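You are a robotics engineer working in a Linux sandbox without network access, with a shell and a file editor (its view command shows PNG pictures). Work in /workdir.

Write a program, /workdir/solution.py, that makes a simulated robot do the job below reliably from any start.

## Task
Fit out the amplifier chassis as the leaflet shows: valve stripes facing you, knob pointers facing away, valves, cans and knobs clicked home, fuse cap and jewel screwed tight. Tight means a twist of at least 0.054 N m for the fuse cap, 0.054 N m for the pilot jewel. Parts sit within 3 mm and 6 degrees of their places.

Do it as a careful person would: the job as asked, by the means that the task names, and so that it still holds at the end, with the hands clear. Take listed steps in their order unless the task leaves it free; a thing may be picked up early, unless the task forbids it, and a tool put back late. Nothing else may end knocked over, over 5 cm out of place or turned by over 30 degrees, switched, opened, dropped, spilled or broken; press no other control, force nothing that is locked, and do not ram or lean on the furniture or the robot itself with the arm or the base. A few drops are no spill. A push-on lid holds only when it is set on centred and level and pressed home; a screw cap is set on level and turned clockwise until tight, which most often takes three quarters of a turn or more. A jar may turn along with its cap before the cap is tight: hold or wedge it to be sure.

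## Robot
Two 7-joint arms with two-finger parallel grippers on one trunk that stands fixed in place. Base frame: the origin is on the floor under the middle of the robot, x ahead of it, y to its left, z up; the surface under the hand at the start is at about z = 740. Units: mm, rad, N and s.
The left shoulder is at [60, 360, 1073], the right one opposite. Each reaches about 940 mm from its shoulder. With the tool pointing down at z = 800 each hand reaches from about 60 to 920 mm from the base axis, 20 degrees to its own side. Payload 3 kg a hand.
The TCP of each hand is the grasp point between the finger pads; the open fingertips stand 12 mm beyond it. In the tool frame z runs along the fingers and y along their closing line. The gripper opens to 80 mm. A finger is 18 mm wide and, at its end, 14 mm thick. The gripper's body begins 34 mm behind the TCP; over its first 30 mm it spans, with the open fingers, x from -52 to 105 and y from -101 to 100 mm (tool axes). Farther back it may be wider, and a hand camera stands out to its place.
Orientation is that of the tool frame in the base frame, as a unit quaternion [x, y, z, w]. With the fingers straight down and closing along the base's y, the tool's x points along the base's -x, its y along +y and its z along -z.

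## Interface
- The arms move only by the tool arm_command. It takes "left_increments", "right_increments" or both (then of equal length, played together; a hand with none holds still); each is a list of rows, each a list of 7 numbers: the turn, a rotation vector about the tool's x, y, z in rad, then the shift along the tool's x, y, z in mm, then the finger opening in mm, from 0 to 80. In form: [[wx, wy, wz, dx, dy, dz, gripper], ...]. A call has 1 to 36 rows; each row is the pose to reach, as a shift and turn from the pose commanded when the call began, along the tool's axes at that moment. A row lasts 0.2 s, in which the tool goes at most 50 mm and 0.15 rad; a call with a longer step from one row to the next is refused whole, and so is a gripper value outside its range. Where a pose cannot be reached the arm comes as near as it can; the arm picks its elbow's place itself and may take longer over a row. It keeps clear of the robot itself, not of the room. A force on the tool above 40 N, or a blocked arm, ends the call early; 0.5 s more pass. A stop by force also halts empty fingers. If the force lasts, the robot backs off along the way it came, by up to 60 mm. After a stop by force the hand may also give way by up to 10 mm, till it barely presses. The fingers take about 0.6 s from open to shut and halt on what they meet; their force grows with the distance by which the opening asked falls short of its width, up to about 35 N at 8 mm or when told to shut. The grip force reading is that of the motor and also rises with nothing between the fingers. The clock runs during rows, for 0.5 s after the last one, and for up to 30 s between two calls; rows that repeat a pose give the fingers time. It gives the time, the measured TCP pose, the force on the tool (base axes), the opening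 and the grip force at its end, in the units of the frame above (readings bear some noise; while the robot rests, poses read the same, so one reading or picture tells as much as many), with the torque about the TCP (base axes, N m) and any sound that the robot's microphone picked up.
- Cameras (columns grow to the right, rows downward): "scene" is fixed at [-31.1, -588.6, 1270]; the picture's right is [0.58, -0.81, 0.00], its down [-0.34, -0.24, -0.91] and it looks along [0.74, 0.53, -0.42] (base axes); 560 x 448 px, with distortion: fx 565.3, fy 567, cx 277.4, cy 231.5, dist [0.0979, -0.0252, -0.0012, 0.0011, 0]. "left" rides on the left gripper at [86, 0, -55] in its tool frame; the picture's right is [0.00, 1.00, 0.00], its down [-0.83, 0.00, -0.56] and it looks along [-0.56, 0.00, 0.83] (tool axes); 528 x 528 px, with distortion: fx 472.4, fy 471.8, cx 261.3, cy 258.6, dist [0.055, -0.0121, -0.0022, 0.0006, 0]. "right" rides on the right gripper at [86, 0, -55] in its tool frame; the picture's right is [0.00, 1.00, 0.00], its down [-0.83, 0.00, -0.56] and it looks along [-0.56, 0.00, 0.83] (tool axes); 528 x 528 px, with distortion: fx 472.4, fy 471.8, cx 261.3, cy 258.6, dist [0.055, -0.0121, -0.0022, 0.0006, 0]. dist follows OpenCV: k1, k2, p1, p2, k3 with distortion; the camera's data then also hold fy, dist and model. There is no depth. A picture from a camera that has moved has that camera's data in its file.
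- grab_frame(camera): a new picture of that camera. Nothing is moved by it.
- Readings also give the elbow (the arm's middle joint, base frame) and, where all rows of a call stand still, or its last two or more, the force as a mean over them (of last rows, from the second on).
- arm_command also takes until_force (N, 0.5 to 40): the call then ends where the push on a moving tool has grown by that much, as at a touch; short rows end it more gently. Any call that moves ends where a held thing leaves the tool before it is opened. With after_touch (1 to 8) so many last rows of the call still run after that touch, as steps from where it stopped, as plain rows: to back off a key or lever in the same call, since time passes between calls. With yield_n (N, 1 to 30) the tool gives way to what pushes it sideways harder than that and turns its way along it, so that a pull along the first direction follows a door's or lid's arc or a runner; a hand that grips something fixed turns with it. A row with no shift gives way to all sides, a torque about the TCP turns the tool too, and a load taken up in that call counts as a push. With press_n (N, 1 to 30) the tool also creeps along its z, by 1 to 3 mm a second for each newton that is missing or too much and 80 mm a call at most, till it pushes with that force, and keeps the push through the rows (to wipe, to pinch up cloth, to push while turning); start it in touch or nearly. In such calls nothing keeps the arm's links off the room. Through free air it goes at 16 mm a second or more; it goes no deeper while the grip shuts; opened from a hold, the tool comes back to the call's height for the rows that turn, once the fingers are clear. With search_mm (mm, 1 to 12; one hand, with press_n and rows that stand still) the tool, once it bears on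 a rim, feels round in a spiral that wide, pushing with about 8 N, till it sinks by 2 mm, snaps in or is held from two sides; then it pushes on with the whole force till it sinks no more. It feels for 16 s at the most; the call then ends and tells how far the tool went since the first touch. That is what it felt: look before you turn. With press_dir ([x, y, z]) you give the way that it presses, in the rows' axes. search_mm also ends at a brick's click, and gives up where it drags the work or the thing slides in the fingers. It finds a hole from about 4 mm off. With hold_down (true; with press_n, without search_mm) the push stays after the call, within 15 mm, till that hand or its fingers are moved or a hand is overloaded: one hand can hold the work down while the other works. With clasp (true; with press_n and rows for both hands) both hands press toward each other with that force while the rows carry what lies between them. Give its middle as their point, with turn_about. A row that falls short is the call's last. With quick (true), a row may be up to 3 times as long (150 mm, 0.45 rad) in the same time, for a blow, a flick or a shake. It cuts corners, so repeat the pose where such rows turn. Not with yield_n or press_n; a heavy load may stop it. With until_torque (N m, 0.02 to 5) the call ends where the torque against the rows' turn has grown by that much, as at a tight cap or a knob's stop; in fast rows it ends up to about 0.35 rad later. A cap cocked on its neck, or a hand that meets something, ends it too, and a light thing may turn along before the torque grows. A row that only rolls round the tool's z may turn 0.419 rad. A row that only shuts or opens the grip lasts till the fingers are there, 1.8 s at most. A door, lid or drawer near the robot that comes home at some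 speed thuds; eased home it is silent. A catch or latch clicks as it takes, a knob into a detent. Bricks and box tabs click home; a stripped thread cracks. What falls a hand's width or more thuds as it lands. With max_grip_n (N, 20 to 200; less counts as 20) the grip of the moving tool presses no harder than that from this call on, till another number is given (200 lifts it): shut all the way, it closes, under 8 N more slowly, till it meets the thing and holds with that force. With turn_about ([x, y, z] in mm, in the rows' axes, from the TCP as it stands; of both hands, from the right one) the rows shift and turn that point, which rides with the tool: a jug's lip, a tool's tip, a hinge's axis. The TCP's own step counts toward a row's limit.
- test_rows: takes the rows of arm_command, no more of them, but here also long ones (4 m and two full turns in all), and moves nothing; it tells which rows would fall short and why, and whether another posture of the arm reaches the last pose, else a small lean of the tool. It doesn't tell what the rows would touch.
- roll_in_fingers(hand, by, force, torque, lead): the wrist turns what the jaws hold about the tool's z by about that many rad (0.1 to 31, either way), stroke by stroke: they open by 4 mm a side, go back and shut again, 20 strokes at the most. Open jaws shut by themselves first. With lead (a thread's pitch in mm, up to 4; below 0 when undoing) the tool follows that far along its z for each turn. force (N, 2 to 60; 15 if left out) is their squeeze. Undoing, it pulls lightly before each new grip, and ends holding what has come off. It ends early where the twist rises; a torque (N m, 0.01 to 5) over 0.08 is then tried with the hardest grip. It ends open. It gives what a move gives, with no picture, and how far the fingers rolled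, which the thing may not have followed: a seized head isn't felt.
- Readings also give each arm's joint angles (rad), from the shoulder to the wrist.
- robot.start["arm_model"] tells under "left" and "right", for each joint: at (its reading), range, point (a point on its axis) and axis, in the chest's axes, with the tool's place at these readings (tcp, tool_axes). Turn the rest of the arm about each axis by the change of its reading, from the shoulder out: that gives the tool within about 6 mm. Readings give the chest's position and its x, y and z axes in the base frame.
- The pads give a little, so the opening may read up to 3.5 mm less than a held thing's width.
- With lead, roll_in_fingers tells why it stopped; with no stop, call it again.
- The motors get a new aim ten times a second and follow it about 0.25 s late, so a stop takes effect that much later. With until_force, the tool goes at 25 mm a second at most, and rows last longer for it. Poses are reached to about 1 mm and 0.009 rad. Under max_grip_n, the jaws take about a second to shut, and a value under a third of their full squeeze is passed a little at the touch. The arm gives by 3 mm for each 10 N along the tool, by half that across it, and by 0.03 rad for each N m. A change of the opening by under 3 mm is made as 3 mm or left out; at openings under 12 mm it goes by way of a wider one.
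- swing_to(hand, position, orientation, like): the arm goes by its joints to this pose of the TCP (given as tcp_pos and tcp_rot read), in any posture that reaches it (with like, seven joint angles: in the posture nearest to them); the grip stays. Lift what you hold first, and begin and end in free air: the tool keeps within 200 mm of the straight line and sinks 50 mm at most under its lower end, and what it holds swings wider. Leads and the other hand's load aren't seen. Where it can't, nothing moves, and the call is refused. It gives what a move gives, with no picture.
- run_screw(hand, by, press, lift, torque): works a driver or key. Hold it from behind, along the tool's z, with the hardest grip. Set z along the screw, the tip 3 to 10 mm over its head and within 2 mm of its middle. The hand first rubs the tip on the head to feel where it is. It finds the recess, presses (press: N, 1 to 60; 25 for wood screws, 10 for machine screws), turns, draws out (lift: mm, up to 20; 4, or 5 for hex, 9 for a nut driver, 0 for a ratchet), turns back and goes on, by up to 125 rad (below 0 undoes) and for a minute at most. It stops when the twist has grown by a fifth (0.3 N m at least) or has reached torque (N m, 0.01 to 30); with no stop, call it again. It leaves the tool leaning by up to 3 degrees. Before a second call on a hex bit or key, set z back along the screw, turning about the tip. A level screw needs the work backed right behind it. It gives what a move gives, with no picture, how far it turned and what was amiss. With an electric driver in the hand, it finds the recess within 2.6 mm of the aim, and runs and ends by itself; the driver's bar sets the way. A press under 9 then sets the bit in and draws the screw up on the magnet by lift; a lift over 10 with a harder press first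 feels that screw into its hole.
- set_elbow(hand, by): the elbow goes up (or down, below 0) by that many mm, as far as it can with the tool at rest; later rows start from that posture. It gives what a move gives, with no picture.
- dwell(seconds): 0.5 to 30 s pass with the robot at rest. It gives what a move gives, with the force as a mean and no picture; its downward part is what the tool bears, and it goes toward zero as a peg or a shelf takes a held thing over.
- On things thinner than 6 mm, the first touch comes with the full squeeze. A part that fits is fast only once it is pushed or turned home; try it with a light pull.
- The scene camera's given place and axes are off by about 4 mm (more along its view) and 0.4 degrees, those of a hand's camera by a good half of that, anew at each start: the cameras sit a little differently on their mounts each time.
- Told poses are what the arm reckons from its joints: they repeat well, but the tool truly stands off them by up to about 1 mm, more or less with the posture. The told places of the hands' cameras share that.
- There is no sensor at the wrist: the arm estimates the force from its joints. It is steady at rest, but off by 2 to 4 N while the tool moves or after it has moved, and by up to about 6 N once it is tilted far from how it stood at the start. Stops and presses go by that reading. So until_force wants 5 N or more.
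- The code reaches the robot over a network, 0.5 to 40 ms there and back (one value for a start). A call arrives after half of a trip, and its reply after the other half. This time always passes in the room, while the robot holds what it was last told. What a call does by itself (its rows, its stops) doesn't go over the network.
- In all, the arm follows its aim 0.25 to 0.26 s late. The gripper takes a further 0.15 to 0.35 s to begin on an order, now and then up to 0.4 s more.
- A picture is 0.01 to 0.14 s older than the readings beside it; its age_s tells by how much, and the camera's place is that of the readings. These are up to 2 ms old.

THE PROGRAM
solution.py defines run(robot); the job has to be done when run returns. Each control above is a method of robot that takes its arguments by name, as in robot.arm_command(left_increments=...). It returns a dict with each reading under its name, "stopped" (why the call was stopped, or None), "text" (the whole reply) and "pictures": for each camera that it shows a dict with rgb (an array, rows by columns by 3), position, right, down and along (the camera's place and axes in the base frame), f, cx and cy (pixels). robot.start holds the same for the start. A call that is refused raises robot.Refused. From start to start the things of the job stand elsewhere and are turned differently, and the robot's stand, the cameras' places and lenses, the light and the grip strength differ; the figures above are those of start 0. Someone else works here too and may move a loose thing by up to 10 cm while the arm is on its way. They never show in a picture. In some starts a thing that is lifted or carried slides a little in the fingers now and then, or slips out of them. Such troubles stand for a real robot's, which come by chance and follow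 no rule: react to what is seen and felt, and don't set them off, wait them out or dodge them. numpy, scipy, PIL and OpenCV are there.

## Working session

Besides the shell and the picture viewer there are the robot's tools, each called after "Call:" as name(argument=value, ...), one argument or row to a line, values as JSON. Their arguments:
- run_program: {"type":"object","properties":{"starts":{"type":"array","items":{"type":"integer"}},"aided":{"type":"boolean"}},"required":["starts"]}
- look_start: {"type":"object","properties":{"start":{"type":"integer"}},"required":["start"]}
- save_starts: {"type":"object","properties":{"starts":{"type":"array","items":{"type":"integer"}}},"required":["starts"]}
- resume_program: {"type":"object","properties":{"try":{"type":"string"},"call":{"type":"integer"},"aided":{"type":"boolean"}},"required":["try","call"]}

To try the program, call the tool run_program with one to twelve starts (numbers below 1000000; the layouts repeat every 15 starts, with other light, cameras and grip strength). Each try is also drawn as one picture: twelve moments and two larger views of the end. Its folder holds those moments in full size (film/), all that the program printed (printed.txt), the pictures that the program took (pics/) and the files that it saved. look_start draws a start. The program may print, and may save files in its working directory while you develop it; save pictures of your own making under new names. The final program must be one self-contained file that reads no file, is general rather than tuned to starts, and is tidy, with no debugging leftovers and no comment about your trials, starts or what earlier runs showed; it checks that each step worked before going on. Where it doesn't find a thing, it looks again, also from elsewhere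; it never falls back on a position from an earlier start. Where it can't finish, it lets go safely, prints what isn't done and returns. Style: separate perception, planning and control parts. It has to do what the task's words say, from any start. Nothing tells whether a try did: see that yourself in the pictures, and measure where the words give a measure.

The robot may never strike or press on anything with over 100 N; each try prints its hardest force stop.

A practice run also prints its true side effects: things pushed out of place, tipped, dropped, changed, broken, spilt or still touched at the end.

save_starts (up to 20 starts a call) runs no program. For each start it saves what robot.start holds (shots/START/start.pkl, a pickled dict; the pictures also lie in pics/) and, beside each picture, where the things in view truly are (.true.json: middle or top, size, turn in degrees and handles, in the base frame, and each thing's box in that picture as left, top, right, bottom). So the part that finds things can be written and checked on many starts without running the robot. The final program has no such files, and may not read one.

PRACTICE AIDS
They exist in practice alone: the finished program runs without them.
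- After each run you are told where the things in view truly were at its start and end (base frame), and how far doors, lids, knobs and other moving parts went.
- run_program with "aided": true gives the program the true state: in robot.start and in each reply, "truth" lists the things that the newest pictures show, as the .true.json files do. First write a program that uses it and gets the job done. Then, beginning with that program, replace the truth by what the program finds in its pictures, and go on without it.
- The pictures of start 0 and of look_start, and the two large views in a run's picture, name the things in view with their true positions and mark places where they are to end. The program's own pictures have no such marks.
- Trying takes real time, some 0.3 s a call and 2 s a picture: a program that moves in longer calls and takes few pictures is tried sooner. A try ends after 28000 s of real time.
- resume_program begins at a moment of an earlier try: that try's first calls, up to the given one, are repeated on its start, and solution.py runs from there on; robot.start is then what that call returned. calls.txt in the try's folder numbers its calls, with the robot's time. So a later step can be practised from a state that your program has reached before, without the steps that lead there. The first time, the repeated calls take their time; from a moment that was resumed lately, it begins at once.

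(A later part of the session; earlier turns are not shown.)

```bash
cd /workdir/dev; cat src/30_view.py src/32_fit.py
```

```text
# =============================================================================
# Perception: pictures and the chassis
# =============================================================================

def lookup(image, pixels):
    """Bilinear samples of an image at pixels (any shape by 2)."""
    flat = np.nan_to_num(pixels.reshape(-1, 2)).astype(np.float32)
    padded = np.pad(flat, ((0, -len(flat) % 512 + 512), (0, 0))).reshape(-1, 512, 2)
    values = cv2.remap(image, padded, None, cv2.INTER_LINEAR, borderMode=cv2.BORDER_REPLICATE)
    return values.reshape((-1,) + image.shape[2:])[:len(flat)].reshape(pixels.shape[:-1] + image.shape[2:])


def blur(image, sigma):
    return cv2.GaussianBlur(image, (0, 0), sigma)


class View:
    """A picture, the pose of the hand that took it, and the solids that may hide things in it."""

    def __init__(self, picture, tool, mount, hands=(), fixed=(), mat_tone=None):
        self.rgb = picture["rgb"].astype(np.float32)
        self.grey = np.log(self.rgb.mean(2) + 8)
        self.focal = np.array([picture["f"], picture["fy"]], float)
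        self.centre = np.array([picture["cx"], picture["cy"]], float)
        self.lens = np.array(picture["dist"], float)
        self.tool, self.mount, self.hands, self.fixed = tool, mount, list(hands), list(fixed)
        self.smoothed, self.mat_tone = {}, mat_tone

    def smooth(self, sigma):
        sigma = round(sigma * 2) / 2
        if sigma not in self.smoothed:
            self.smoothed[sigma] = blur(self.rgb, sigma)
        return self.smoothed[sigma]

    @property
    def pose(self):
        return self.tool @ self.mount

    @property
    def eye(self):
        return origin(self.pose)

    def project(self, points, pose=None):
        pose = self.pose if pose is None else pose
        local = (points - origin(pose)) @ pose[:3, :3]
        x, y = np.clip(np.moveaxis(local[..., :2] / np.maximum(local[..., 2:], 1e-3), -1, 0), -1, 1)
        k1, k2, p1, p2, k3 = self.lens
        r2 = x * x + y * y
        radial = 1 + r2 * (k1 + r2 * (k2 + r2 * k3))
        bent = [x * radial + 2 * p1 * x * y + p2 * (r2 + 2 * x * x), y * radial + p1 * (r2 + 2 * y * y) + 2 * p2 * x * y]
        return np.stack(bent, -1) * self.focal + self.centre

    def shows(self, points, others=()):
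        """Which points lie inside the picture and behind none of the solids."""
        pixels = self.project(points)
        shown = np.all((pixels > 3) & (pixels < np.array(self.grey.shape[::-1]) - 4), -1)
        for solid in [*self.hands, *self.fixed, *others]:
            shown &= ~solid.blocks(self.eye, points)
        return shown

    def covered_by(self, solids, grow=0):
        """A mask of the pixels on which the solids lie."""
        mask = np.zeros(self.grey.shape, np.uint8)
        for solid in solids:
            points = solid.surface(max(solid.half.max() / 10, 4))
            points = points[(points - self.eye) @ axis(self.pose) > 15]
            if len(points) > 2:
                cv2.fillConvexPoly(mask, cv2.convexHull(np.round(self.project(points)).astype(np.int32)), 1)
        return cv2.dilate(mask, np.ones((2 * grow + 1,) * 2)) > 0

    @cached_property
    def tones(self):
        """For each pixel: log brightness, red against green, and green against blue."""
        red, green, blue = np.moveaxis(np.log(self.smooth(1.0) + 4), 2, 0)
        return np.stack([(red + green + blue) / 3, red - green, green - blue], 2)

    def plan_view(self, image, pose, half, step):
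        """The image as it lies on a square of a pose's xy plane: rows along x, columns along y."""
        ticks = np.arange(-half, half + step / 2, step)
        points = apply(pose, np.stack(grid(ticks, ticks, [0]), -1)).reshape(len(ticks), len(ticks), 3)
        return lookup(image, self.project(points)), ticks, points


def circle(radius, degrees):
    angles = np.radians(degrees)
    return radius * np.stack([np.cos(angles), np.sin(angles), 0 * angles], -1)


@dataclass
class Landmark:
    """A ring of dots on the chassis: the pin holes of a socket or the dial round a shaft."""
    centre: np.ndarray
    dots: np.ndarray
    dot_radius: float
    sign: int

    def response(self, patch, step):
        """How well the ring fits round each pixel of a plan view of the grey image."""
        size = self.dot_radius / step
        spots = self.sign * (blur(patch, 0.6 * size) - blur(patch, 1.4 * size))
        each = np.sort([ndimage.shift(spots, -dot[:2] / step, order=1) for dot in self.dots], 0)
        return each.mean(0), each[1]


PIN_HOLES = circle(8.75, np.arange(22.5, 360, 45))
DIAL_DOTS = circle(15.0, np.arange(-135, 136, 33.75))
LANDMARKS = ([Landmark(np.array([x, y, SOCKET_TOP]), PIN_HOLES, 1.6, -1) for x, y in SOCKETS]
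             + [Landmark(np.array([x, y, DECK_PRINT]), DIAL_DOTS, 1.0, 1) for x, y in SHAFTS])


def find_chassis(view, around):
    """The rough pose of the chassis from the pattern of its sockets, or None."""
    step, socket = 1.0, LANDMARKS[0]
    plane = shift(around[0], around[1], TABLE_HEIGHT - TABLE_LEVEL + SOCKET_TOP)
    patch, ticks, points = view.plan_view(view.grey, plane, 300, step)
    holes = blur(patch, 7 / step) - blur(patch, 2.5 / step)
    pins = blur(patch, 1.4 * socket.dot_radius / step) - blur(patch, 0.6 * socket.dot_radius / step)
    ring = np.mean([ndimage.shift(pins, dot[:2] / step, order=1) for dot in circle(8.75, np.arange(0, 360, 15))], 0)
    likely = np.clip(np.minimum(holes / 0.25, ring / 0.025), 0, 1) * view.shows(points)
    likely = blur(cv2.dilate(likely.astype(np.float32), np.ones((5, 5))), 1.0)
    best_score, best = 0, None
    for yaw in np.arange(-24, 24.1, 1.0):
        spots = apply(turn(Z, yaw), np.c_[SOCKETS, np.zeros(len(SOCKETS))])
        score = sum(np.roll(likely, -np.round(spot[:2] / step).astype(int), (0, 1)) for spot in spots)
        if score.max() > best_score:
            row, column = np.unravel_index(score.argmax(), score.shape)
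            best_score, best = score.max(), plane @ shift(ticks[row], ticks[column], -SOCKET_TOP) @ turn(Z, yaw)
    return best if best_score > 4.2 else None


def sight_landmarks(view, chassis, search, others=()):
    """Landmarks seen within some mm of where they are expected: chassis points and their pixels."""
    step, found = 0.33, []
    for mark in LANDMARKS:
        place = chassis @ shift(*mark.centre)
        if view.shows(apply(place, mark.dots * 1.15), others).sum() < len(mark.dots):
            continue
        patch, ticks, _ = view.plan_view(view.grey, place, length(mark.dots[0]) + search + 4, step)
        mean, weakest = mark.response(patch, step)
        inside = np.maximum.outer(abs(ticks), abs(ticks)) <= search
        peak = np.array(np.unravel_index(np.argmax(np.where(inside, mean + weakest, -np.inf)), mean.shape))
        peak += np.array(np.unravel_index(mean[peak[0] - 1:peak[0] + 2, peak[1] - 1:peak[1] + 2].argmax(), (3, 3))) - 1
        if weakest[tuple(peak)] < max(0.02, 0.35 * mean[tuple(peak)]):
            continue
        lines = (mean[peak[0] - 1:peak[0] + 2, peak[1]], mean[peak[0], peak[1] - 1:peak[1] + 2])
        fine = [np.clip((a - c) / (2 * min(a - 2 * b + c, -1e-9)), -1, 1) for a, b, c in lines]
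        found.append(np.r_[mark.centre, view.project(apply(place, np.r_[ticks[peak] + np.array(fine) * step, 0]))])
    found = np.reshape(found, (-1, 5))
    return found[:, :3], found[:, 3:]


def calibrate(views, chassis):
    """The camera's true place on the hand, and the chassis as this arm reckons it."""
    sightings = [(view, *sight_landmarks(view, chassis, 7)) for view in views]
    sightings = [s for s in sightings if len(s[1]) >= 4]
    if len(sightings) < 3:
        return None

    def unpack(x):
        return CAMERA @ nudge(x[:6]), chassis @ nudge([*x[6:9], 0, 0, x[9]])

    def misfit(x):
        mount, placed = unpack(x)
        errors = [view.project(apply(placed, points), view.tool @ mount) - pixels for view, points, pixels in sightings]
        return np.r_[np.concatenate(errors).ravel(), x[:3] / 2.5, x[3:6] / 0.25]

    fit = least_squares(misfit, np.zeros(10), loss="soft_l1")
    return unpack(fit.x) if np.median(abs(fit.fun)) < 1.0 else None


# =============================================================================
# Perception: fitting the shape of a part to pictures
# =============================================================================

def contour(kind, eye):
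    """Edges of a part as seen from a point in its frame: points, tangents, weights and styles."""
    bearing, distance = np.degrees(np.arctan2(eye[1], eye[0])), np.hypot(eye[0], eye[1]) + 1e-6
    pieces = []
    for r0, s0, r1, s1, weight in kind.sides:
        count = max(int(np.hypot(r1 - r0, s1 - s0) / 2.2), 2)
        along = (np.arange(count) + 0.7) / (count + 0.4)
        radii, heights = r0 + along * (r1 - r0), s0 + along * (s1 - s0)
        cosine = (radii + (r0 - r1) / (s1 - s0) * (heights - eye[2])) / distance
        for side in (-1, 1):
            outward = circle(1, bearing + side * np.degrees(np.arccos(np.clip(cosine, -1, 1))))
            pieces.append((outward * radii[:, None] + Z * heights[:, None], unit(outward * (r1 - r0) + Z * (s1 - s0)),
                           weight * (abs(cosine) < 1), np.full(count, STEP)))
    for radius, height, weight, style in kind.rims:
        angles = np.linspace(-180, 180, max(int(radius * 2.6), 16), endpoint=False)
        near = abs(angles) < 80 if style else np.ones(len(angles))
        pieces.append((circle(radius, bearing + angles) + Z * height, circle(1, bearing + angles + 90),
                       weight * near, np.full(len(angles), style)))
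    points, tangents, weights, styles = (np.concatenate(column) for column in zip(*pieces))
    weights = weights * length(np.cross(tangents, unit(points - eye)))
    keep = weights > 0.1
    for solid in kind.opaque:
        keep &= ~solid.blocks(eye, points)
    return points[keep], tangents[keep], weights[keep], styles[keep]


class EdgeMatch:
    """For each edge point of a part, the contrast in one view along a line across it."""

    def __init__(self, kind, pose, view, span, grain, others):
        points, tangents, weights, styles = contour(kind, apply(inverse(pose), view.eye))
        shown = view.shows(apply(pose, points), others)
        self.view, self.points, self.expected = view, points[shown], weights[shown]
        self.scale = view.focal[0] / length(apply(pose, kind.middle) - view.eye)
        world = apply(pose, self.points)
        self.pixels = view.project(world)
        along = unit(view.project(world + tangents[shown] @ pose[:3, :3].T * 0.3) - self.pixels)
        self.normals = along[:, ::-1] * [1, -1]
        width, reach = float(np.clip(grain * self.scale, 0.7, 3.0)), max(span * self.scale, 1.6)
        self.offsets = np.linspace(-reach, reach, 2 * int(np.clip(2 * reach / width, 6, 24)) + 1)
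        self.contrast = self.measure(along, styles[shown], width)
        self.strength = self.contrast / (self.contrast + 0.12)
        self.found, self.weights = self.nearest_edges()

    def measure(self, along, styles, width):
        image = self.view.smooth(width * 0.8)
        centres = self.pixels[:, None] + self.offsets[:, None] * self.normals[:, None]

        def colours(across):
            spots = centres + across * self.normals[:, None]
            return (lookup(image, spots + along[:, None] * 0.6 * self.scale)
                    + lookup(image, spots - along[:, None] * 0.6 * self.scale)) / 2

        before, after = colours(-width), colours(width)
        level = (before + after).mean(-1) / 2 + 25
        hues = [np.diff(np.log(side + 12), axis=-1) * [1.7, 1.0] for side in (before, after)]
        contrast = np.hypot((after - before).mean(-1) / level, length(hues[1] - hues[0]))
        if styles.any():
            flank = max(1.6, 1.1 * self.scale)
            middle, sign = colours(0).mean(-1), styles[:, None]
            rise = [sign * (middle - colours(side * flank).mean(-1)) for side in (-1, 1)]
            line = np.maximum(0.7 * np.minimum(*rise) + 0.3 * np.maximum(*rise), 0) * 1.6 / level
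            contrast = np.where(sign != 0, line, contrast)
        return contrast

    def nearest_edges(self):
        """For each point the offset (pixels) of the likeliest edge, and how much it counts."""
        contrast, offsets = self.contrast, self.offsets
        peak = (contrast[:, 1:-1] >= contrast[:, :-2]) & (contrast[:, 1:-1] > contrast[:, 2:])
        merit = peak * self.strength[:, 1:-1] * np.exp(-1.2 * (offsets[1:-1] / offsets[-1]) ** 2)
        rows, best = np.arange(len(merit)), merit.argmax(1) + 1
        a, b, c = (contrast[rows, best + i] for i in (-1, 0, 1))
        fine = np.clip((a - c) / (2 * np.minimum(a - 2 * b + c, -1e-9)), -1, 1)
        weights = self.expected * self.strength[rows, best] * (merit.max(1, initial=0) > 0)
        return offsets[best] + fine * (offsets[1] - offsets[0]), weights

    def moved(self, poses):
        """How far (pixels) the edge points lie along their lines, for a pose or a stack."""
        return np.sum((self.view.project(apply(poses, self.points)) - self.pixels) * self.normals, -1)

    def misfit(self, poses):
        """Distances (mm) of the edge points from their edges."""
        return (self.moved(poses) - self.found) / self.scale

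    def votes(self, shifts):
        """How much edge the points meet when they move along their lines by rows of pixels."""
        ridges = self.strength - 0.6 * ndimage.uniform_filter1d(self.strength, 9, axis=1)
        columns = np.clip(np.round((shifts - self.offsets[0]) / (self.offsets[1] - self.offsets[0])), 0, len(self.offsets) - 1)
        return ridges[np.arange(len(ridges)), columns.astype(int)] @ self.expected


def match_edges(kind, pose, views, span, grain, others):
    matches = [EdgeMatch(kind, pose, view, span, grain, others) for view in views]
    return [match for match in matches if len(match.points) > 5]


def search_edges(kind, pose, views, about, ranges, others=()):
    """The pose, among those on a grid of shifts and turns in a frame, that meets the most edges."""
    steps = np.stack(grid(*ranges), -1)
    used = np.flatnonzero(np.ptp(steps, axis=0) > 0)
    probes = about @ nudge(np.eye(6)[used] * 0.1) @ inverse(about) @ pose
    matches = match_edges(kind, pose, views, 1.4 * abs(steps[:, :3]).max(), 0.9, others)
    if not matches:
        return pose
    votes = sum(match.votes(steps[:, used] @ match.moved(probes) / 0.1) for match in matches)
    votes = votes * (1 - 0.04 * np.sum((steps[:, used] / abs(steps[:, used]).max(0)) ** 2, 1))
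    return about @ nudge(steps[votes.argmax()]) @ inverse(about) @ pose


def near_to(pose, kind, spread, tilt):
    """A prior: the part's middle lies within spread (mm, for x, y, z) and its axis within tilt of a pose."""
    def misfit(poses):
        moved = (apply(poses, kind.middle) - apply(pose, kind.middle)) / spread
        return np.concatenate([moved, (axis(poses) - axis(pose)) / np.radians(tilt)], -1)
    return misfit


def fit_edges(kind, pose, views, prior, spans=(2.5, 1.4, 0.8), others=()):
    """The pose that lays a part's edges on those of the views, and how well they agree (0 to 1)."""
    centre = shift(*kind.middle)
    probes = centre @ nudge(np.r_[np.zeros((1, 6)), np.eye(6)[:5] * 0.05]) @ inverse(centre)
    for span in spans:
        matches = match_edges(kind, pose, views, span, span / 5, others)
        if not matches:
            return pose, 0.0
        tolerance = np.concatenate([np.full(len(m.points), max(span / 3.5, 0.5 / m.scale)) for m in matches])
        weights = np.concatenate([m.weights for m in matches])
        for _ in range(4):
            errors = np.concatenate([m.misfit(pose @ probes) for m in matches], 1) / tolerance
            trust = weights / (1 + errors[0] ** 2) ** 2
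            errors = np.c_[errors * np.sqrt(trust / 3), prior(pose @ probes)]
            slopes = (errors[1:] - errors[0]).T / 0.05
            step = np.linalg.solve(slopes.T @ slopes + 1e-3 * np.eye(5), -slopes.T @ errors[0])
            pose = pose @ centre @ nudge([*step, 0]) @ inverse(centre)
    agreement = sum(m.weights @ np.exp(-(m.misfit(pose) / max(0.6, 0.9 / m.scale)) ** 2) for m in matches)
    return pose, agreement / sum(m.expected.sum() for m in matches)


def held_at(grip):
    """The point of a part's axis that lies between the pads, in the part's frame."""
    return apply(inverse(grip), Z * PAD_MIDDLE) * Z


def by_its_ends(grip):
    """Whether the jaws close along the part rather than across it."""
    return abs(axis(grip)[1]) > 0.45


def squared(grip):
    """The nearest grip in which the part lies square to the pads and midway between them."""
    station = held_at(grip)
    return frame_along(axis(grip) * [1, 0, 1], grip[:3, 0], apply(grip, station) * [1, 0, 1]) @ shift(*-station)


def between_pads(kind, tool, grip):
    """A prior: the part lies near a grip and between the pads, square to them unless the grip is clearly skewed."""
    loose, station, skewed = near_to(tool @ grip, kind, 4.0, 8.0), held_at(grip), abs(axis(grip)[1]) > 0.04
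    skew, aside, askew = (axis(grip)[1], 1.5, 3.8) if skewed else (0.0, 0.3, 0.8)

    def misfit(poses):
        local = inverse(tool) @ poses
        return np.c_[loose(poses), apply(local, station)[:, 1] / aside, (axis(local)[:, 1] - skew) / np.radians(askew)]
    return misfit


def fit_near_grip(kind, tool, grip, views):
    """The grip in which views show a held part, within some mm of a guess, and the agreement.

    A single view tells the distance of a short piece poorly: that is kept as guessed, unless the part has clearly moved."""
    shifts, swings = np.linspace(-6, 6, 13), np.linspace(-9, 9, 11)
    pose = search_edges(kind, tool @ grip, views, tool @ shift(z=PAD_MIDDLE), (shifts, [0], shifts, [0], swings, [0]))
    held = between_pads(kind, tool, inverse(tool) @ pose)
    pose, agreement = fit_edges(kind, pose, views, held, (2.0, 1.2, 0.7))
    view, *further = views
    edges = contour(kind, apply(inverse(pose), view.eye))[0]
    edges = edges[view.shows(apply(pose, edges))]
    if further or len(edges) < 6:
        return inverse(tool) @ pose, agreement * bool(further)
    sight, station = unit(apply(pose, edges.mean(0)) - view.eye), held_at(grip)
    moved = apply(pose, station) - apply(tool @ grip, station)
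    seen_within, expected_within = 0.5 if np.ptp(edges[:, 2]) > 50 else 2.0, 0.8 + length(np.cross(moved, sight))
    pose = shift(*-sight * (moved @ sight) / (1 + (expected_within / seen_within) ** 2)) @ pose
    depth = apply(pose, station) @ sight

    def prior(poses):
        return np.c_[held(poses), (apply(poses, station) @ sight - depth) / 0.1]

    return inverse(tool) @ fit_edges(kind, pose, views, prior, (1.0, 0.6))[0], agreement


def swivelled(grip, swings, skews):
    """A grip turned about the pads' middle: in their plane by the swings, and out of it by the skews."""
    about = shift(z=PAD_MIDDLE)
    return about @ turn(Y, swings) @ turn(unit(np.cross(Y, axis(grip))), skews) @ inverse(about) @ grip


# For the base of each valve: which tone tells it from the glass, from what value on, and how gradually.
BASE_TINTS = {"dark": (0, -0.55, -0.2), "red": (1, 0.55, 0.15), "orange": (2, 0.35, 0.12)}


def base_colour(kind, tool, grips, views):
    """For each grip of a valve: how much of the pictures its base covers with the colour of a base, less what its crown does."""
    channel, limit, spread = BASE_TINTS[kind.paint[0][3]]
    shares, angles = grid(np.linspace(0.1, 0.9, 5), AZIMUTHS[::15])
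    outward, shares = circle(1, angles), shares[:, None]
    patches = [(BASE_RADIUS * outward + Z * (BASE_BOTTOM + shares * (BASE_TOP - BASE_BOTTOM)), outward, 1.0),
               ((6 + 9 * shares) * outward + Z * BASE_BOTTOM, -Z, 0.4),
               (13 * outward + Z * (kind.length - 16 + 11 * shares), outward, -1.0)]
    poses, total = tool @ grips, np.zeros(len(grips))
    for view, (spots, normals, weight) in itertools.product(views, patches):
        sights = apply(inverse(poses), view.eye)[:, None] - spots
        areas = np.maximum(np.sum(unit(sights) * normals, -1), 0) * (length(view.eye - origin(tool)) / length(sights)) ** 2
        tones = lookup(view.tones, view.project(apply(poses, spots))) - view.mat_tone
        alike = np.clip((tones[..., channel] - limit) / spread, -1 if weight > 0 else 0, 1)
        total += weight * np.sum(areas * view.shows(apply(poses, spots)) * alike, 1) / 38
    return total


def support(kind, tool, grip, agreement, views):
    """How much more the views show of a valve in this grip than they would by chance."""
    edges = sum(match.expected.sum() for match in match_edges(kind, tool @ grip, views, 0.7, 0.14, ()))
    return (agreement - 0.27) * edges + 25 * base_colour(kind, tool, grip[None], views)[0]


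def fit_swung_valve(kind, tool, grip, agreement, views):
    """Of all the ways in which a valve can hang between the pads, one that is clearly likelier than this grip, or else this."""
    def likeliest(guesses):
        return guesses[np.argsort(-base_colour(kind, tool, guesses, views))[:24]]

    swing, station = grid(np.arange(0, 360, 15), np.arange(7, kind.length - 4, 11))
    guesses = swivelled(squared(grip), swing, 0 * swing) @ shift(z=held_at(grip)[2] - station)
    guesses = likeliest(guesses[clearance(guesses, kind.points, HAND_BODY[:4], 10) > -6])
    askew = np.concatenate([swivelled(guess, np.zeros(4), np.array([-14, -7, 7, 14])) for guess in guesses])
    fits = [fit_near_grip(kind, tool, guess, views) for guess in [*guesses, *likeliest(askew)]]
    fits = [(grip, agreement)] + [fit for fit in fits if fit[1] > 0.35]
    supports = np.array([support(kind, tool, *fit, views) for fit in fits])
    print('swung gain %.0f' % (supports.max() - supports[0]), GRIP(fits[supports.argmax()][0]), '%.2f' % fits[supports.argmax()][1])  #D
    return fits[supports.argmax() if supports.max() > supports[0] + 25 else 0]


def fit_in_hand(kind, tool, grip, views):
    """The grip in which views show a held part, and the agreement.

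    If the expected grip agrees poorly, those into which the part may have slid are tried: more of them with two views.
    With one view, a long part that agrees only fairly is also tried a little nearer, farther and askew."""
    found, agreement = fit_near_grip(kind, tool, grip, views)
    poor, widest, skews = (0.45, 45, (-14, -7, 0, 7, 14)) if len(views) > 1 else (0.26, 30, [0])
    if agreement < poor:
        swing, slide, skew = grid(np.arange(-widest, widest + 1, 15), (-14, 0, 14), skews)
        guesses = swivelled(squared(grip), swing, skew) @ shift(z=slide)
        slid, better = max((fit_near_grip(kind, tool, guess, views) for guess in guesses), key=lambda fit: fit[1])
        if better > agreement + 0.1 / len(views) ** 1.5:
            found, agreement = slid, better
    if agreement < 0.5 and len(views) > 1 and kind.family == "valve":
        found, agreement = fit_swung_valve(kind, tool, found, agreement, views)
    if agreement < 0.55 and len(views) == 1 and kind.length > 60:
        depth, swing, skew = grid((-3.5, 0, 3.5), (-3, 0, 3), (-2.4, 0, 2.4))
        sight = unit(apply(found, kind.middle) - apply(inverse(tool), views[0].eye))
        guesses = shift(*np.outer(sight, depth)) @ swivelled(found, swing, skew)
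        pose, better = max((fit_edges(kind, tool @ guess, views, between_pads(kind, tool, guess), (2.0, 1.2, 0.7))
                            for guess in guesses), key=lambda fit: fit[1])
        if better > agreement + 0.05:
            found, agreement = inverse(tool) @ pose, better
    return found, agreement


def track(kind, pose, view, others=()):
    """The pose of a part in a new view, a few mm at most from the expected one, and the agreement."""
    shifts = np.linspace(-3, 3, 13)
    about = frame(view.pose[:3, :3], apply(pose, kind.middle))
    pose = search_edges(kind, pose, [view], about, (shifts, shifts, [0], [0], [0], [0]), others)
    return fit_edges(kind, pose, [view], near_to(pose, kind, 1.0, 1.5), (1.6, 1.0, 0.6), others)
```

```bash
cd /workdir/dev; cat src/34_find.py src/36_marks.py
```

```text
# =============================================================================
# Perception: finding loose parts
# =============================================================================

# Middles and spreads of tones, measured from the tone of the mat.
COLOURS = {
    "mat": ((-0.1, 0.0, 0.0), (0.6, 0.045, 0.05)),
    "wood": ((0.25, 0.38, 0.19), (0.45, 0.05, 0.06)),
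    "floor": ((-0.7, 0.39, 0.05), (0.6, 0.055, 0.1)),
    "grey": ((0.1, 0.215, -0.09), (0.9, 0.05, 0.09)),
    "orange": ((0.2, 0.53, 0.68), (0.4, 0.07, 0.17)),
    "red": ((-0.2, 1.3, 0.03), (0.5, 0.3, 0.17)),
    "ruby": ((-1.0, 1.75, 0.22), (0.55, 0.36, 0.2)),
}


def measure_mat_tone(views):
    """The tone that one camera gives to the mat."""
    points = np.stack(grid(np.arange(-165, 150, 6), np.arange(-375, 376, 6), [MAT_LEVEL]), -1)
    tones = np.concatenate([lookup(view.tones, view.project(points[view.shows(points, CHASSIS)])) for view in views])
    green = tones[tones[:, 1] < np.percentile(tones[:, 1], 20) + 0.08]
    return np.median(green, 0)


class Colours:
    """How strongly each pixel of a view speaks for (1) or against (-1) each colour of a part."""

    def __init__(self, view):
        self.view = view
        tones = view.tones - view.mat_tone.astype(np.float32)
        on_mat = length(tones[..., 1:]) < 0.05
        if on_mat.mean() > 0.03:
            tones[..., 0] -= np.clip(np.percentile(tones[on_mat, 0], 60), -0.4, 0.4)
        likely = {name: np.exp(-0.5 * np.sum(((tones - np.float32(middle)) / np.float32(spread)) ** 2, 2))
                  for name, (middle, spread) in COLOURS.items()}
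        likely["red"] += likely["ruby"]
        self.mat, self.wood = likely["mat"], likely["wood"] + likely["floor"]
        self.open = cv2.copyMakeBorder((~view.covered_by(view.hands, 4))[2:-2, 2:-2].astype(np.float32), 2, 2, 2, 2, cv2.BORDER_CONSTANT)
        plain = view.covered_by([LEAFLET, *STANDS, *view.fixed], 2)
        self.known = plain | (self.open == 0)
        found = {name: likely[name] / (likely[name] + self.mat + self.wood + 0.02) for name in ("grey", "orange", "red")}
        found["dark"] = found["grey"] * np.clip((0.3 - tones[..., 0]) / 0.3, 0, 1)
        found["bright"] = found["grey"] * np.clip((tones[..., 0] - 0.0) / 0.35, 0, 1)
        pixel_area = (length(view.eye - MAT_LEVEL * Z - view.eye * [1, 1, 0]) / axis(view.pose)[2] / view.focal[0]) ** 2
        for name in ("orange", "red"):
            labels = ndimage.label(blur(found[name], 2.0) > 0.4)[0]
            found[name][(np.bincount(labels.ravel())[labels] * pixel_area > 1800) & (labels > 0)] = 0
        self.evidence = {}
        for name, share in found.items():
            evidence = blur(2 * share - 1, 1.2)
            self.evidence[name] = self.open * np.where(plain & (name not in ("orange", "red")), np.minimum(evidence, 0), evidence)
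        disc = cv2.getStructuringElement(cv2.MORPH_ELLIPSE, (int(np.clip(13 / np.sqrt(pixel_area), 5, 61)) | 1,) * 2)
        broad = cv2.dilate(cv2.morphologyEx(np.uint8(self.evidence["grey"] > 0), cv2.MORPH_OPEN, disc), np.ones((7, 7))) > 0
        self.evidence["slim"] = np.where(broad, np.minimum(self.evidence["grey"], 0), self.evidence["grey"])

    def explain(self, solids):
        """Pixels of a part that has been recognised speak for no other."""
        covered = self.view.covered_by(solids, 1)
        self.known |= self.view.covered_by(solids, 4)
        for evidence in self.evidence.values():
            evidence[covered] = np.minimum(evidence[covered], -0.2)


def silhouette(kind, poses, eye):
    """Patches of points on and just round a part, for a stack of poses: (colour, points, weights)."""
    along, sight = axis(poses), unit(eye - apply(poses, kind.middle))
    side = unit(np.cross(along, sight) + 1e-6)
    front = np.cross(side, along)
    cosine, sine = np.sum(along * sight, 1)[:, None], np.sum(front * sight, 1)[:, None]
    facing, margin = np.where(cosine > 0, 1.0, -1.0), 2.5
    sky = 0.5 * np.arctan2(side[:, 2:], front[:, 2:] + 0.1)    # shiny flanks that face down mirror the ground

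    def points(heights, across, forward):
        heights, across, forward = np.broadcast_arrays(heights, across, forward + 0 * sine)
        return (origin(poses)[:, None] + heights[..., None] * along[:, None] + across[..., None] * side[:, None]
                + forward[..., None] * front[:, None])

    patches, arc = [], np.radians([-42, -14, 14, 42])
    for radius, low, high, colour, outer, weight in kind.paint:
        stations = np.linspace(low + 2, high - 2, int((high - low) / 14) + 2)
        area = 50 * outer * (0.3 + 0.7 * sine)
        heights, angles = grid(stations, arc)
        patches.append((colour, points(heights, radius * np.sin(angles + sky), radius * np.cos(angles + sky)), weight * area))
        heights, signs = grid(stations, [-1, 1])
        patches.append((colour, points(heights, signs * (outer + margin), 0.0), -0.45 * area))
    for sign, band in ((1, max(kind.paint, key=lambda b: b[2])), (-1, min(kind.paint, key=lambda b: b[1]))):
        radius, low, high, colour, outer, weight = band
        end, disc = (high if sign > 0 else low), circle(0.7 * radius, np.arange(30, 360, 60))
        patches.append((colour, points(end, disc[:, 0], disc[:, 1]), (60 if sign > 0 and kind is not CAN else 20) * outer * weight * np.maximum(sign * cosine, 0)))
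        beyond, reach = (kind.length if sign > 0 else 0) + sign * margin * sine, outer + margin * abs(cosine)
        rim = points(beyond, reach * np.sin(1.3 * arc), -sign * facing * reach * np.cos(1.3 * arc))
        patches.append((colour, rim, -14 * outer + 0 * sine))
    return patches


def colour_score(kind, poses, colours):
    """How well the colours of the views agree with each pose (-1 to 1), and how many views show it."""
    total, seen = np.zeros(len(poses)), np.zeros(len(poses))
    for colour in colours:
        view = colour.view
        near = np.all(abs(view.project(apply(poses, kind.middle)) - view.centre) < view.centre + 20, 1)
        if not near.any():
            continue
        agree = shown = whole = 0
        for name, points, weight in silhouette(kind, poses[near], view.eye):
            pixels, weight = view.project(points), weight[:, 0]
            agree = agree + weight * lookup(colour.evidence[name], pixels).mean(1)
            shown = shown + abs(weight) * lookup(colour.open, pixels).mean(1)
            whole = whole + abs(weight)
        clear = ~np.any([solid.blocks(view.eye, apply(poses[near], kind.middle) + 8 * Z) for solid in CHASSIS], 0)
        total[near] += clear * agree / whole
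        seen[near] += clear * shown / whole
    return total / (seen + 0.25), seen


def support_gaps(kind, poses):
    """How far each half of a part floats above (or sinks into) what it could lie on."""
    gaps = np.min([solid.distance(kind.lowest_line(poses)) for solid in SUPPORTS], 0)
    upper = kind.profile[:, 1] > kind.length / 2
    return np.stack([gaps[..., ~upper].min(-1), gaps[..., upper].min(-1)], -1)


def set_on_ground(kind, poses):
    points = kind.lowest_line(poses)
    return shift(z=(ground_level(points) - points[..., 2]).max(-1)) @ poses


def colour_peaks(kind, colours, most):
    """Places where the views show a patch of the colour of a part's first band, if it lies and if it stands."""
    radius, low, high, name = kind.paint[0][:4]
    found = []
    for colour in colours:
        under = shift(*(colour.view.eye + axis(colour.view.pose) * (MAT_LEVEL - colour.view.eye[2]) / axis(colour.view.pose)[2]))
        patch, _, points = colour.view.plan_view(colour.evidence[name], shift(z=radius) @ under, 260, 2.0)
        size = min(radius, high - low) / 2.0
        inner = blur(patch, 0.5 * size)
        merit = inner - 0.5 * blur(patch, 1.5 * size)
        crest = sum(merit == cv2.dilate(merit, np.ones(window)) for window in ((1, 5), (5, 1)))
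        peaks = (crest >= (1 if high - low > 30 or name == "dark" else 2)) & (inner > 0.0)
        peaks &= (points[..., 0] > TABLE_EDGE - 50) & (points[..., 0] < 300) & (abs(points[..., 1]) < 600)
        rays = points[peaks] - colour.view.eye
        levels = ground_level(points[peaks])[:, None] + [radius, (low + high) / 2]
        found += list(zip(merit[peaks], colour.view.eye + rays[:, None] * ((levels - colour.view.eye[2]) / rays[:, 2:])[..., None]))
    left, places = np.reshape([place for _, place in sorted(found, key=lambda peak: -peak[0])], (-1, 2, 3)), []
    while len(left) and len(places) < most:
        places.append(left[0])
        left = left[length(left[:, 0] - left[0, 0]) > min(9, 1.5 * radius)]
    return np.reshape(places, (-1, 2, 3))


def first_guesses(kind, colours):
    """Poses of a part lying, leaning or standing at the peaks of its colour."""
    places = colour_peaks(kind, colours, 120 if kind in (POWER, CAN) else 40)
    tilts = {"small": (90, 42, 138), "fuse": (90,)}.get(kind.family, (90, 77, 103))
    headings, tilts = grid(np.arange(0, 360, 30 if kind.family == "small" else 15), tilts)
    if kind.family != "valve":
        headings, tilts = np.r_[headings, 0], np.r_[tilts, 0]
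    turned = turn(Z, headings) @ turn(Y, tilts) @ shift(z=-np.mean(kind.paint[0][1:3]))
    return set_on_ground(kind, (frame(np.eye(3), places[:, (tilts == 0).astype(int)]) @ turned).reshape(-1, 4, 4))


def holder_poses(kind):
    holders = {"valve": RINGS, "fuse": [FUSE_STAND]}.get(kind.family, [])
    return np.reshape([shift(x, y, MAT_LEVEL + (kind is not FUSE)) for x, y in holders], (-1, 4, 4))


def distinct(kind, poses, scores, most, apart):
    """Indices of the best poses whose ends lie some way apart."""
    ends, chosen = apply(poses, np.array([0 * Z, kind.length * Z])), []
    for i in np.argsort(-scores):
        if not chosen or length(ends[chosen] - ends[i]).max(1).min() > apart:
            chosen.append(i)
            if len(chosen) == most:
                break
    return chosen


def stands(poses):
    """Whether a part stands on one of its ends."""
    return abs(axis(poses)[..., 2]) > 0.995


def on_its_head(poses):
    return axis(poses)[..., 2] < -0.995


def unsteadiness(kind, poses):
    """0 for a part that rests by itself, 1 if something unknown would have to prop it, more off the table."""
    on_dome = (kind is JEWEL) & (abs(axis(poses)[..., 2] + 0.73) < 0.12)
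    propped = np.tanh(np.maximum(support_gaps(kind, poses).max(-1) - 1, 0) / 3) * ~stands(poses) * ~on_dome
    return propped + np.clip((TABLE_EDGE - kind.length / 5 - apply(poses, kind.middle)[..., 0]) / 3, 0, 9)


def climb(kind, poses, colours):
    """Moves each pose, on the ground, to where the colours agree best with it."""
    along, across, swing, tip = grid(*[(0, -1, 1)] * 4)
    lever = np.degrees(2 / max(kind.length, 1.5 * kind.width))
    for size in (5, 3.5, 2.5, 1.5, 1):
        centred = frame_along(Z, axis(poses), apply(poses, kind.middle))[:, None]
        may_lean = ~stands(poses)[:, None] & (kind is not FUSE)
        moves = shift(size * along, size * across) @ turn(Z, size * lever * swing) @ turn(Y, size * lever * tip * may_lean)
        moved = set_on_ground(kind, centred @ moves @ inverse(centred) @ poses[:, None])
        scores = colour_score(kind, moved.reshape(-1, 4, 4), colours)[0].reshape(len(poses), -1)
        scores -= 0.12 * unsteadiness(kind, moved)
        poses = moved[np.arange(len(poses)), scores.argmax(1)]
    return poses, scores.max(1)


def resting(kind, pose):
    """A prior: the part stays near a pose, and most likely touches what it lies on."""
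    if stands(pose):
        return near_to(pose, kind, np.array([6.0, 6.0, 0.1]), 1.5 if kind.family == "valve" else 0.1)
    loose = near_to(pose, kind, np.array([6.0, 6.0, 4.0]), 12.0)
    firmness = 40 if kind is FUSE else 5
    return lambda poses: np.c_[loose(poses), firmness * np.tanh(support_gaps(kind, poses) / 2.5)]


def upended(kind, pose):
    return pose @ shift(z=kind.length) @ FLIP


@dataclass(eq=False)
class Sighting:
    kind: Kind
    pose: np.ndarray
    colour: float
    edges: float
    seen: float

    @property
    def score(self):
        usual = stands(self.pose) == (self.kind is not CAN) and not on_its_head(self.pose)
        return 0.5 * self.colour + self.edges + 0.05 * usual - 0.06 * unsteadiness(self.kind, self.pose) - 0.15 * self.astray

    @property
    def astray(self):
        """For the fuse, which is easily imagined in any slim thing: how far it is from its stand (0 to 1)."""
        return min(length(origin(self.pose)[:2] - FUSE_STAND) / 250, 1) if self.kind is FUSE else 0


def best_views(views, point, most):
    views = [view for view in views if view.shows(point[None])[0]]
    return sorted(views, key=lambda view: length(view.eye - point))[:most]


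def settle(kind, pose, colours):
    """Fits a part's edges, starting from a pose, and rates the result."""
    views = best_views([colour.view for colour in colours], apply(pose, kind.middle) + 8 * Z, 3)
    shifts = np.linspace(-1, 1, 15) * np.clip(kind.length / 9, 4, 8)
    swings = [0] if stands(pose) else np.linspace(-1, 1, 9) * np.clip(600 / kind.length, 7, 20)
    about = frame_along(Z, axis(pose), apply(pose, kind.middle))
    pose = search_edges(kind, pose, views, about, (shifts, shifts, [0], [0], [0], swings))
    pose, edges = fit_edges(kind, pose, views, resting(kind, pose))
    colour, seen = colour_score(kind, pose[None], colours)
    return Sighting(kind, pose, colour[0], edges, seen[0])


def sight_kind(kind, colours, expected, count):
    """Candidates for the parts of one kind, starting also from the poses where some are expected."""
    poses = first_guesses(kind, colours)
    if len(poses):
        scores = colour_score(kind, poses, colours)[0] - 0.08 * unsteadiness(kind, poses)
        poses = poses[distinct(kind, poses, scores, 6 * count + 8, 12)]
        poses, scores = climb(kind, poses, colours)
        poses = [poses[i] for i in distinct(kind, poses, scores, 3 * count + 3, 8) if scores[i] > 0.12]
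    poses = [*poses, *expected]
    if kind.family == "small":
        poses = [*poses, *[set_on_ground(kind, shift(*apply(pose, kind.middle))) for pose in poses if not stands(pose)]]
    poses = [*poses, *[upended(kind, pose) for pose in poses if kind in (POWER, CAN) or kind in (KNOB, CAP) and stands(pose)]]
    held = holder_poses(kind)
    held = held[colour_score(kind, held, colours)[0] > -0.1] if len(held) else held
    return [settle(kind, pose, colours) for pose in [*poses, *held]]


def overlap(a, b):
    """How deep two parts would reach into each other."""
    spine = apply(a.pose, np.linspace(0.15, 0.85, 7)[:, None] * Z * a.kind.length)
    return a.kind.width / 2 - min(solid.at(b.pose).distance(spine).min() for solid in b.kind.body)


def find_parts(colours, counts, expected, thorough):
    """The best sightings that do not share their room, no more of each kind than there are.

    Large and plain ones are taken first.  A faint one counts where a part was expected, or in a thorough search."""
    def credible(sighting, floor):
        distances = [length(part.middle - apply(sighting.pose, part.kind.middle)) for part in expected if part.kind is sighting.kind]
        lacking = len(distances) > sum(c.kind is sighting.kind for c in chosen)
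        awaited = min(distances, default=np.inf) < (45 if lacking and sighting.score > 0.52 else 15)
        return sighting.score > floor and (awaited or sighting.score > (0.66 if not thorough else 0.55 * (sighting.astray > 0.02)))

    chosen = []
    for kinds, floor in (([RECTIFIER, PREAMP, POWER, CAN], 0.52), ([JEWEL, KNOB, CAP], 0.52), (KINDS, 0.33)):
        wanted = counts if thorough or floor > 0.5 else {kind: sum(part.kind is kind for part in expected) for kind in kinds}
        missing = {kind: wanted[kind] - sum(c.kind is kind for c in chosen) for kind in kinds}
        sightings = [sighting for kind, count in missing.items() if count > 0
                     for sighting in sight_kind(kind, colours, [p.pose for p in expected if p.kind is kind], count)]
        ALL.extend(sightings)  #D
        for sighting in sorted(sightings, key=lambda s: -s.score):
            if (credible(sighting, floor) and missing[sighting.kind] > 0
                    and all(max(overlap(sighting, c), overlap(c, sighting)) < 11 for c in chosen)):
                chosen.append(sighting)
                missing[sighting.kind] -= 1
                for colour in colours:
                    colour.explain([solid.at(sighting.pose) for solid in sighting.kind.body])
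    return chosen
ALL=[]  #D


# =============================================================================
# Perception: stripes, pointers and what else lies on the table
# =============================================================================

AZIMUTHS = np.arange(360.0)
STRIPE_RADIUS = 16.2


def bump_middle(profile, peak, half_width):
    """The middle of the bump that a profile over AZIMUTHS has round an index."""
    near = np.arange(-half_width, half_width + 1)
    bump = profile[(peak + near) % len(profile)]
    bump = np.maximum(bump - (bump.max() + max(bump[0], bump[-1])) / 2, 0) + 1e-9
    return peak + (near @ bump) / bump.sum()


def find_stripe(pose, view):
    """The azimuth of a valve's stripe (or None), how squarely it is seen, and which azimuths were examined.

    The stripe is told from a glint by its two sharp edges."""
    heights = np.linspace(BASE_BOTTOM + 3.5, BASE_TOP - 3.5, 9)
    points = apply(pose, (circle(STRIPE_RADIUS, AZIMUTHS) + heights[:, None, None] * Z).reshape(-1, 3)).reshape(9, -1, 3)
    sight = unit(apply(inverse(pose), view.eye) - circle(STRIPE_RADIUS, AZIMUTHS) - Z * heights[4])
    across = np.hypot(sight[:, 0], sight[:, 1])
    facing = np.sum(sight * circle(1, AZIMUTHS), 1) / across * (across > 0.25)
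    shown = view.shows(points) & (facing > 0.15)
    examined = ndimage.minimum_filter1d((shown.sum(0) >= 4).astype(int), 25, mode="wrap") * (facing > 0.4) > 0
    white = np.log(lookup(view.rgb[..., 2], view.project(points)) + 12)
    shown = ndimage.minimum_filter1d(shown.astype(int), 5, axis=1, mode="wrap")
    rise = np.sum((np.roll(white, -2, 1) - np.roll(white, 2, 1)) * shown, 0) / np.maximum(shown.sum(0), 1)
    sharp = rise - (np.roll(rise, 4) + np.roll(rise, -4)) / 2
    opens, shuts = (ndimage.maximum_filter1d(np.minimum(sign * rise, sign * sharp), 3, mode="wrap") for sign in (1, -1))
    merit = np.minimum(np.roll(opens, 6), np.roll(shuts, -6)) * examined
    peak = int(round(bump_middle(merit, merit.argmax(), 5))) % len(AZIMUTHS)
    LOG.append((merit.max(), peak, facing[peak]))  #D
    if merit.max() < 0.24:
        return None, 0.0, examined
    return wrap((bump_middle(rise, peak - 6, 5) + bump_middle(-rise, peak + 6, 5)) / 2), facing[peak], examined


def bar_direction(top, view, azimuth):
    """The direction in which a dark bar runs from near the middle of a face, given roughly."""
    along, across, aside = np.linspace(2.5, 9.5, 15), np.linspace(-2.4, 2.4, 33), 0.0
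    for _ in range(3):
        points = apply(top @ turn(Z, azimuth), np.stack(grid(along, across + aside, [0]), -1)).reshape(15, 33, 3)
        grey, shown = lookup(view.rgb, view.project(points)).mean(2), view.shows(points).all(1)
        if shown.sum() < 10:
            break
        dark = np.clip(1 - grey / np.linspace(grey[:, 0], grey[:, -1], 33, axis=1).clip(1), 0, 1)
        dark = np.clip(dark / (dark.max(1, keepdims=True) + 1e-6), 0.2, 0.8) - 0.2 + 1e-6
        slope, offset = np.polyfit(along[shown], (dark @ across / dark.sum(1))[shown], 1)
        azimuth, aside = azimuth + np.degrees(np.arctan(slope)), aside + offset
    return azimuth


def find_pointer(pose, view):
    """The azimuth of a knob's pointer (or None), how squarely it is seen, and which azimuths were examined."""
    radii = np.linspace(3.5, 9.0, 8)
    points = apply(pose, (circle(1, AZIMUTHS) * radii[:, None, None] + Z * KNOB.length).reshape(-1, 3)).reshape(8, -1, 3)
    facing = axis(pose) @ unit(view.eye - points[0, 0])
    shown = view.shows(points) & (facing > 0.3)
    examined = shown.sum(0) >= 4
    if not examined.any():
        return None, 0.0, examined
    grey = lookup(view.grey, view.project(points))
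    dark = np.sum((np.median(grey[shown]) - grey) * shown, 0) / np.maximum(shown.sum(0), 1) * examined
    merit = dark - np.maximum(np.roll(dark, 20), np.roll(dark, -20))
    LOG.append((merit.max(), merit.argmax(), facing))  #D
    if merit.max() < 0.2:
        return None, 0.0, examined
    return wrap(bar_direction(pose @ shift(z=KNOB.length), view, bump_middle(dark, merit.argmax(), 20))), facing, examined
LOG=[]  #D


def is_reversed(kind, pose, views):
    """Whether the end that is taken for the top of a knob or a cap looks more hollow than the other."""
    rings = np.concatenate([circle(radius, AZIMUTHS[::15]) for radius in ((1.6, 7.0) if kind is KNOB else (3.0, 8.3))])
    hollowness = [[], []]
    for end, view in itertools.product((0, 1), views):
        points = apply(pose, rings + end * kind.length * Z)
        if (2 * end - 1) * axis(pose) @ unit(view.eye - points[0]) > 0.28 and view.shows(points).all():
            bore, face = lookup(view.grey, view.project(points)).reshape(2, -1)
            hollowness[end].append(np.percentile(face, 40) - np.percentile(bore, 70))
    bottom, top = (max(seen, default=0.15) for seen in hollowness)
    return top > bottom + 0.1


def holder_is_empty(view):
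    """Whether the black bore of the fuse holder is to be seen, which a fuse in it would hide."""
    mouth, collar = (lookup(view.grey, view.project(apply(shift(*FUSE_HOLDER, height), circle(radius, AZIMUTHS[::20]))))
                     for radius, height in ((1.0, 19), (8.0, 11)))
    return mouth.min() < np.median(collar) - 0.9


PLAN_STEP, PLAN_CORNER, PLAN_SHAPE = 2.0, np.array([TABLE_EDGE, -640.0]), (270, 640)


class Footprint:
    """An obstacle given by its outline on the plan of the table, and one height for all of it."""

    def __init__(self, mask, top):
        self.field = (depth_inside(~mask) - depth_inside(mask)).astype(np.float32)
        outline = PLAN_CORNER + PLAN_STEP * np.argwhere(mask)
        self.top, self.bounds = top, np.array([[*outline.min(0) - 3, TABLE_LEVEL], [*outline.max(0) + 3, top]])

    def distance(self, points):
        beside = lookup(self.field, ((points[..., :2] - PLAN_CORNER) / PLAN_STEP)[..., ::-1]) - PLAN_STEP / 2
        above = points[..., 2] - self.top
        return np.hypot(np.maximum(beside, 0), np.maximum(above, 0)) + np.minimum(np.maximum(beside, above), 0)


def depth_inside(mask):
    return PLAN_STEP * cv2.distanceTransform(mask.astype(np.uint8), cv2.DIST_L2, cv2.DIST_MASK_PRECISE)


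class Clutter:
    """Whatever hides the table or the mat and is not a known part; the wider a thing, the taller it is taken to be."""

    HEIGHTS = ((2.5, 9), (5.5, 15), (12, 19), (24, 55))     # half a width, and the height that goes with it

    def __init__(self):
        cells = np.stack(grid(*map(np.arange, PLAN_SHAPE), [0]), -1).reshape(*PLAN_SHAPE, 3) * PLAN_STEP + [*PLAN_CORNER, 0]
        self.levels = ground_level(cells)
        self.points = cells + (self.levels[..., None] + 7) * Z
        self.by_mat = MAT.distance(self.points) < 20
        self.in_light = (CHASSIS[0].distance(self.points) > 24) & (self.points[..., 0] > TABLE_EDGE + 20)
        self.taken, self.footprints = np.zeros(PLAN_SHAPE, bool), []

    def update(self, colours, parts):
        """Renews the places that the views show: each is taken unless one of the steepest views sees the ground there."""
        steep, bare = [], []
        for colour in colours:
            pixels = colour.view.project(self.points)
            steep.append(lookup((~colour.known).astype(np.float32), pixels) * unit(colour.view.eye - self.points)[..., 2])
            wood, mat = (lookup(blur(like / (like + 0.03), 1.0), pixels) for like in (colour.wood, colour.mat))
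            bare.append(wood + mat * self.by_mat > 0.5)
        steepest = np.max(steep, 0)
        taken = ~np.any(np.array(bare) & (steep > steepest - 0.15), 0) & self.in_light
        self.taken = np.where(steepest > 0.7, taken, self.taken)
        for part in parts:
            self.taken[self.taken] = np.min([solid.distance(self.points[self.taken] + 4 * Z) for solid in part.solids()], 0) > 0
        labels = ndimage.label(ndimage.binary_fill_holes(ndimage.binary_closing(self.taken)))[0]
        depth = depth_inside((labels > 0) & (np.bincount(labels.ravel())[labels] > 40))
        cores = [((depth > radius) & (self.levels == level), radius, level + height)
                 for level in (TABLE_LEVEL, MAT_LEVEL) for radius, height in self.HEIGHTS]
        self.footprints = [Footprint(depth_inside(~core) <= radius, top) for core, radius, top in cores if core.any()]
```

```bash
cd /workdir/dev; cat src/38_scene.py; cp -r src /workdir/tmp/src_021; python3 build.py final; python3 names.py; grep -nE "#D|LOG|ALL\b|TRUTH|GRIP\(|SHOW|SKIP|OVERTIME|open\(|pickle|import " ../solution.py; grep -n "print" ../solution.py; wc ../solution.py; awk 'length>140' ../solution.py | wc -l
```

```text
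# =============================================================================
# Perception: what is known of the bench
# =============================================================================

@dataclass(eq=False)
class Part:
    """A part at a pose or, while it is held, at a grip (its pose in the tool frame)."""
    kind: Kind
    pose: np.ndarray
    grip: np.ndarray = None
    marked: bool = False        # whether its mark has been seen; if not, +x is where it most likely is
    unseen: np.ndarray = field(default_factory=lambda: np.ones(len(AZIMUTHS), bool))

    def solids(self, pose=None):
        return [solid.at(self.pose if pose is None else pose) for solid in self.kind.body]

    @property
    def middle(self):
        return apply(self.pose, self.kind.middle)

    def roll(self, degrees):
        self.pose = self.pose @ turn(Z, degrees)
        self.grip = None if self.grip is None else self.grip @ turn(Z, degrees)
        self.unseen = np.roll(self.unseen, -int(round(degrees)))

    def read_mark(self, views):
        """Turns the part's frame to its mark if the views show it, and tells whether they do."""
        if self.kind not in MARKED:
            return False
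        found = [(find_pointer if self.kind is KNOB else find_stripe)(self.pose, view) for view in views]
        azimuth, squarely, _ = max(found, key=lambda f: f[1])
        examined = np.any([f[2] for f in found], 0)
        if azimuth is not None:
            self.marked, self.unseen = True, abs(wrap(AZIMUTHS - azimuth)) < 20
            self.roll(azimuth)
            return True
        self.unseen &= ~examined
        if not self.unseen.any():
            self.marked, self.unseen = False, ~examined
        if not self.marked and self.unseen.any() and not self.unseen.all():
            depth = ndimage.distance_transform_edt(np.tile(self.unseen, 3))[len(AZIMUTHS):-len(AZIMUTHS)]
            self.roll(AZIMUTHS[depth.argmax()])
        return False


def nearest(part, others):
    """How far off the nearest like part among some others is, and that one."""
    alike = [(length(other.middle - part.middle), other) for other in others if other.kind is part.kind]
    return min(alike, key=lambda pair: pair[0], default=(np.inf, None))


class Scene:
    """The loose parts, the fitted ones and the clutter."""

    STRAYING = 130.0    # one part too many is a known one that has been moved, if it is this near to it; else it is imagined
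    BEYOND = [Solid.box((362, -1500, -110), (600, 1500, 400))] + [
        Solid.box((TABLE_EDGE, side * 600, -110), (600, side * 1500, 20)) for side in (-1, 1)]

    def __init__(self):
        self.loose, self.fitted, self.clutter = [], {}, Clutter()

    def installed(self):
        return [solid for part in self.fitted.values() for solid in part.solids()]

    def obstacles(self, *without):
        loose = [solid for part in self.loose if part not in without for solid in part.solids()]
        return FIXTURES + self.BEYOND + self.clutter.footprints + self.installed() + loose

    def around(self, seat):
        """The obstacles to a hand at a seat: all but what the part goes on to."""
        return [solid for solid in self.obstacles() if length(solid.bounds.mean(0)[:2] - origin(seat.pose)[:2]) > 1]

    def outstanding(self, kind):
        return sum(seat.kind is kind and seat not in self.fitted for seat in SEATS)

    def missing(self):
        """How many parts are neither fitted nor known to lie somewhere."""
        return len(SEATS) - len(self.fitted) - len(self.loose)

    def update(self, views, survey=False):
        """Takes in what the views show: finds anew the parts that they cover and keeps the rest."""
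        def covered(part):
            spine = apply(part.pose, np.linspace(0.1, 0.9, 5)[:, None] * Z * part.kind.length) + Z * part.kind.width / 3
            return survey or any(view.shows(spine).mean() > 0.9 for view in views)

        if not views:
            return []
        expected = [part for part in self.loose if covered(part)]
        kept = [part for part in self.loose if part not in expected]
        colours = [Colours(view) for view in views]
        for colour in colours:
            colour.explain([solid for part in kept for solid in part.solids()] + self.installed())
        counts = {kind: self.outstanding(kind) for kind in KINDS}
        sightings = find_parts(colours, counts, expected, survey)
        fresh = [Part(sighting.kind, sighting.pose) for sighting in sightings]
        fresh = [part for part in fresh if covered(part) and all(overlap(part, other) < 11 for other in kept)]
        for part in sorted(fresh, key=lambda part: -nearest(part, expected)[0]):
            if sum(other.kind is part.kind for other in fresh + kept) > counts[part.kind]:
                distance, former = nearest(part, kept)
                if distance < self.STRAYING:
                    kept.remove(former)
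                else:
                    fresh.remove(part)
        self.loose = kept + fresh
        self.clutter.update(colours, self.loose)
        return fresh
2684 lines
unused local half in fingers
unused local steps in fingers
unused local spots in response
unused local pins in find_chassis
unused local mount in misfit
unused local placed in misfit
unused local flank in measure
unused local middle in measure
unused local points in measure_mat_tone
unused local wanted in find_parts
unused local depth in update
unused local squarely in read_mark
unused local covered in update
unused local point in plan_looks
unused local elbow in link_solids
unused local tried in __init__
unused local free in free_drags
unused local trouble in meet
9:import itertools
10:from dataclasses import dataclass, field
11:from functools import cache, cached_property
13:import cv2
14:import numpy as np
15:from scipy import ndimage
16:from scipy.optimize import least_squares
17:from scipy.spatial.transform import Rotation
1235:class Footprint:
1264:        self.taken, self.footprints = np.zeros(PLAN_SHAPE, bool), []
1283:        self.footprints = [Footprint(depth_inside(~core) <= radius, top) for core, radius, top in cores if core.any()]
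1352:        return FIXTURES + self.BEYOND + self.clutter.footprints + self.installed() + loose
1831:    if any(isinstance(solid, Footprint) and solid.distance(part.middle[None])[0] < part.kind.length / 2 + 10 for solid in others):
2563:            print(f"The {seat} could not be seen to sit right.")
2565:            print(f"The {seat} could not be felt to be tight.")
2652:                print(f"{seat}: {trouble}")
2668:                print(trouble)
2676:        print(f"Nothing was fitted: {trouble}.")
2684:    print("Not done: " + ", ".join(missing) if missing else "All parts are fitted.")
  2684  17174 139725 ../solution.py
9
```

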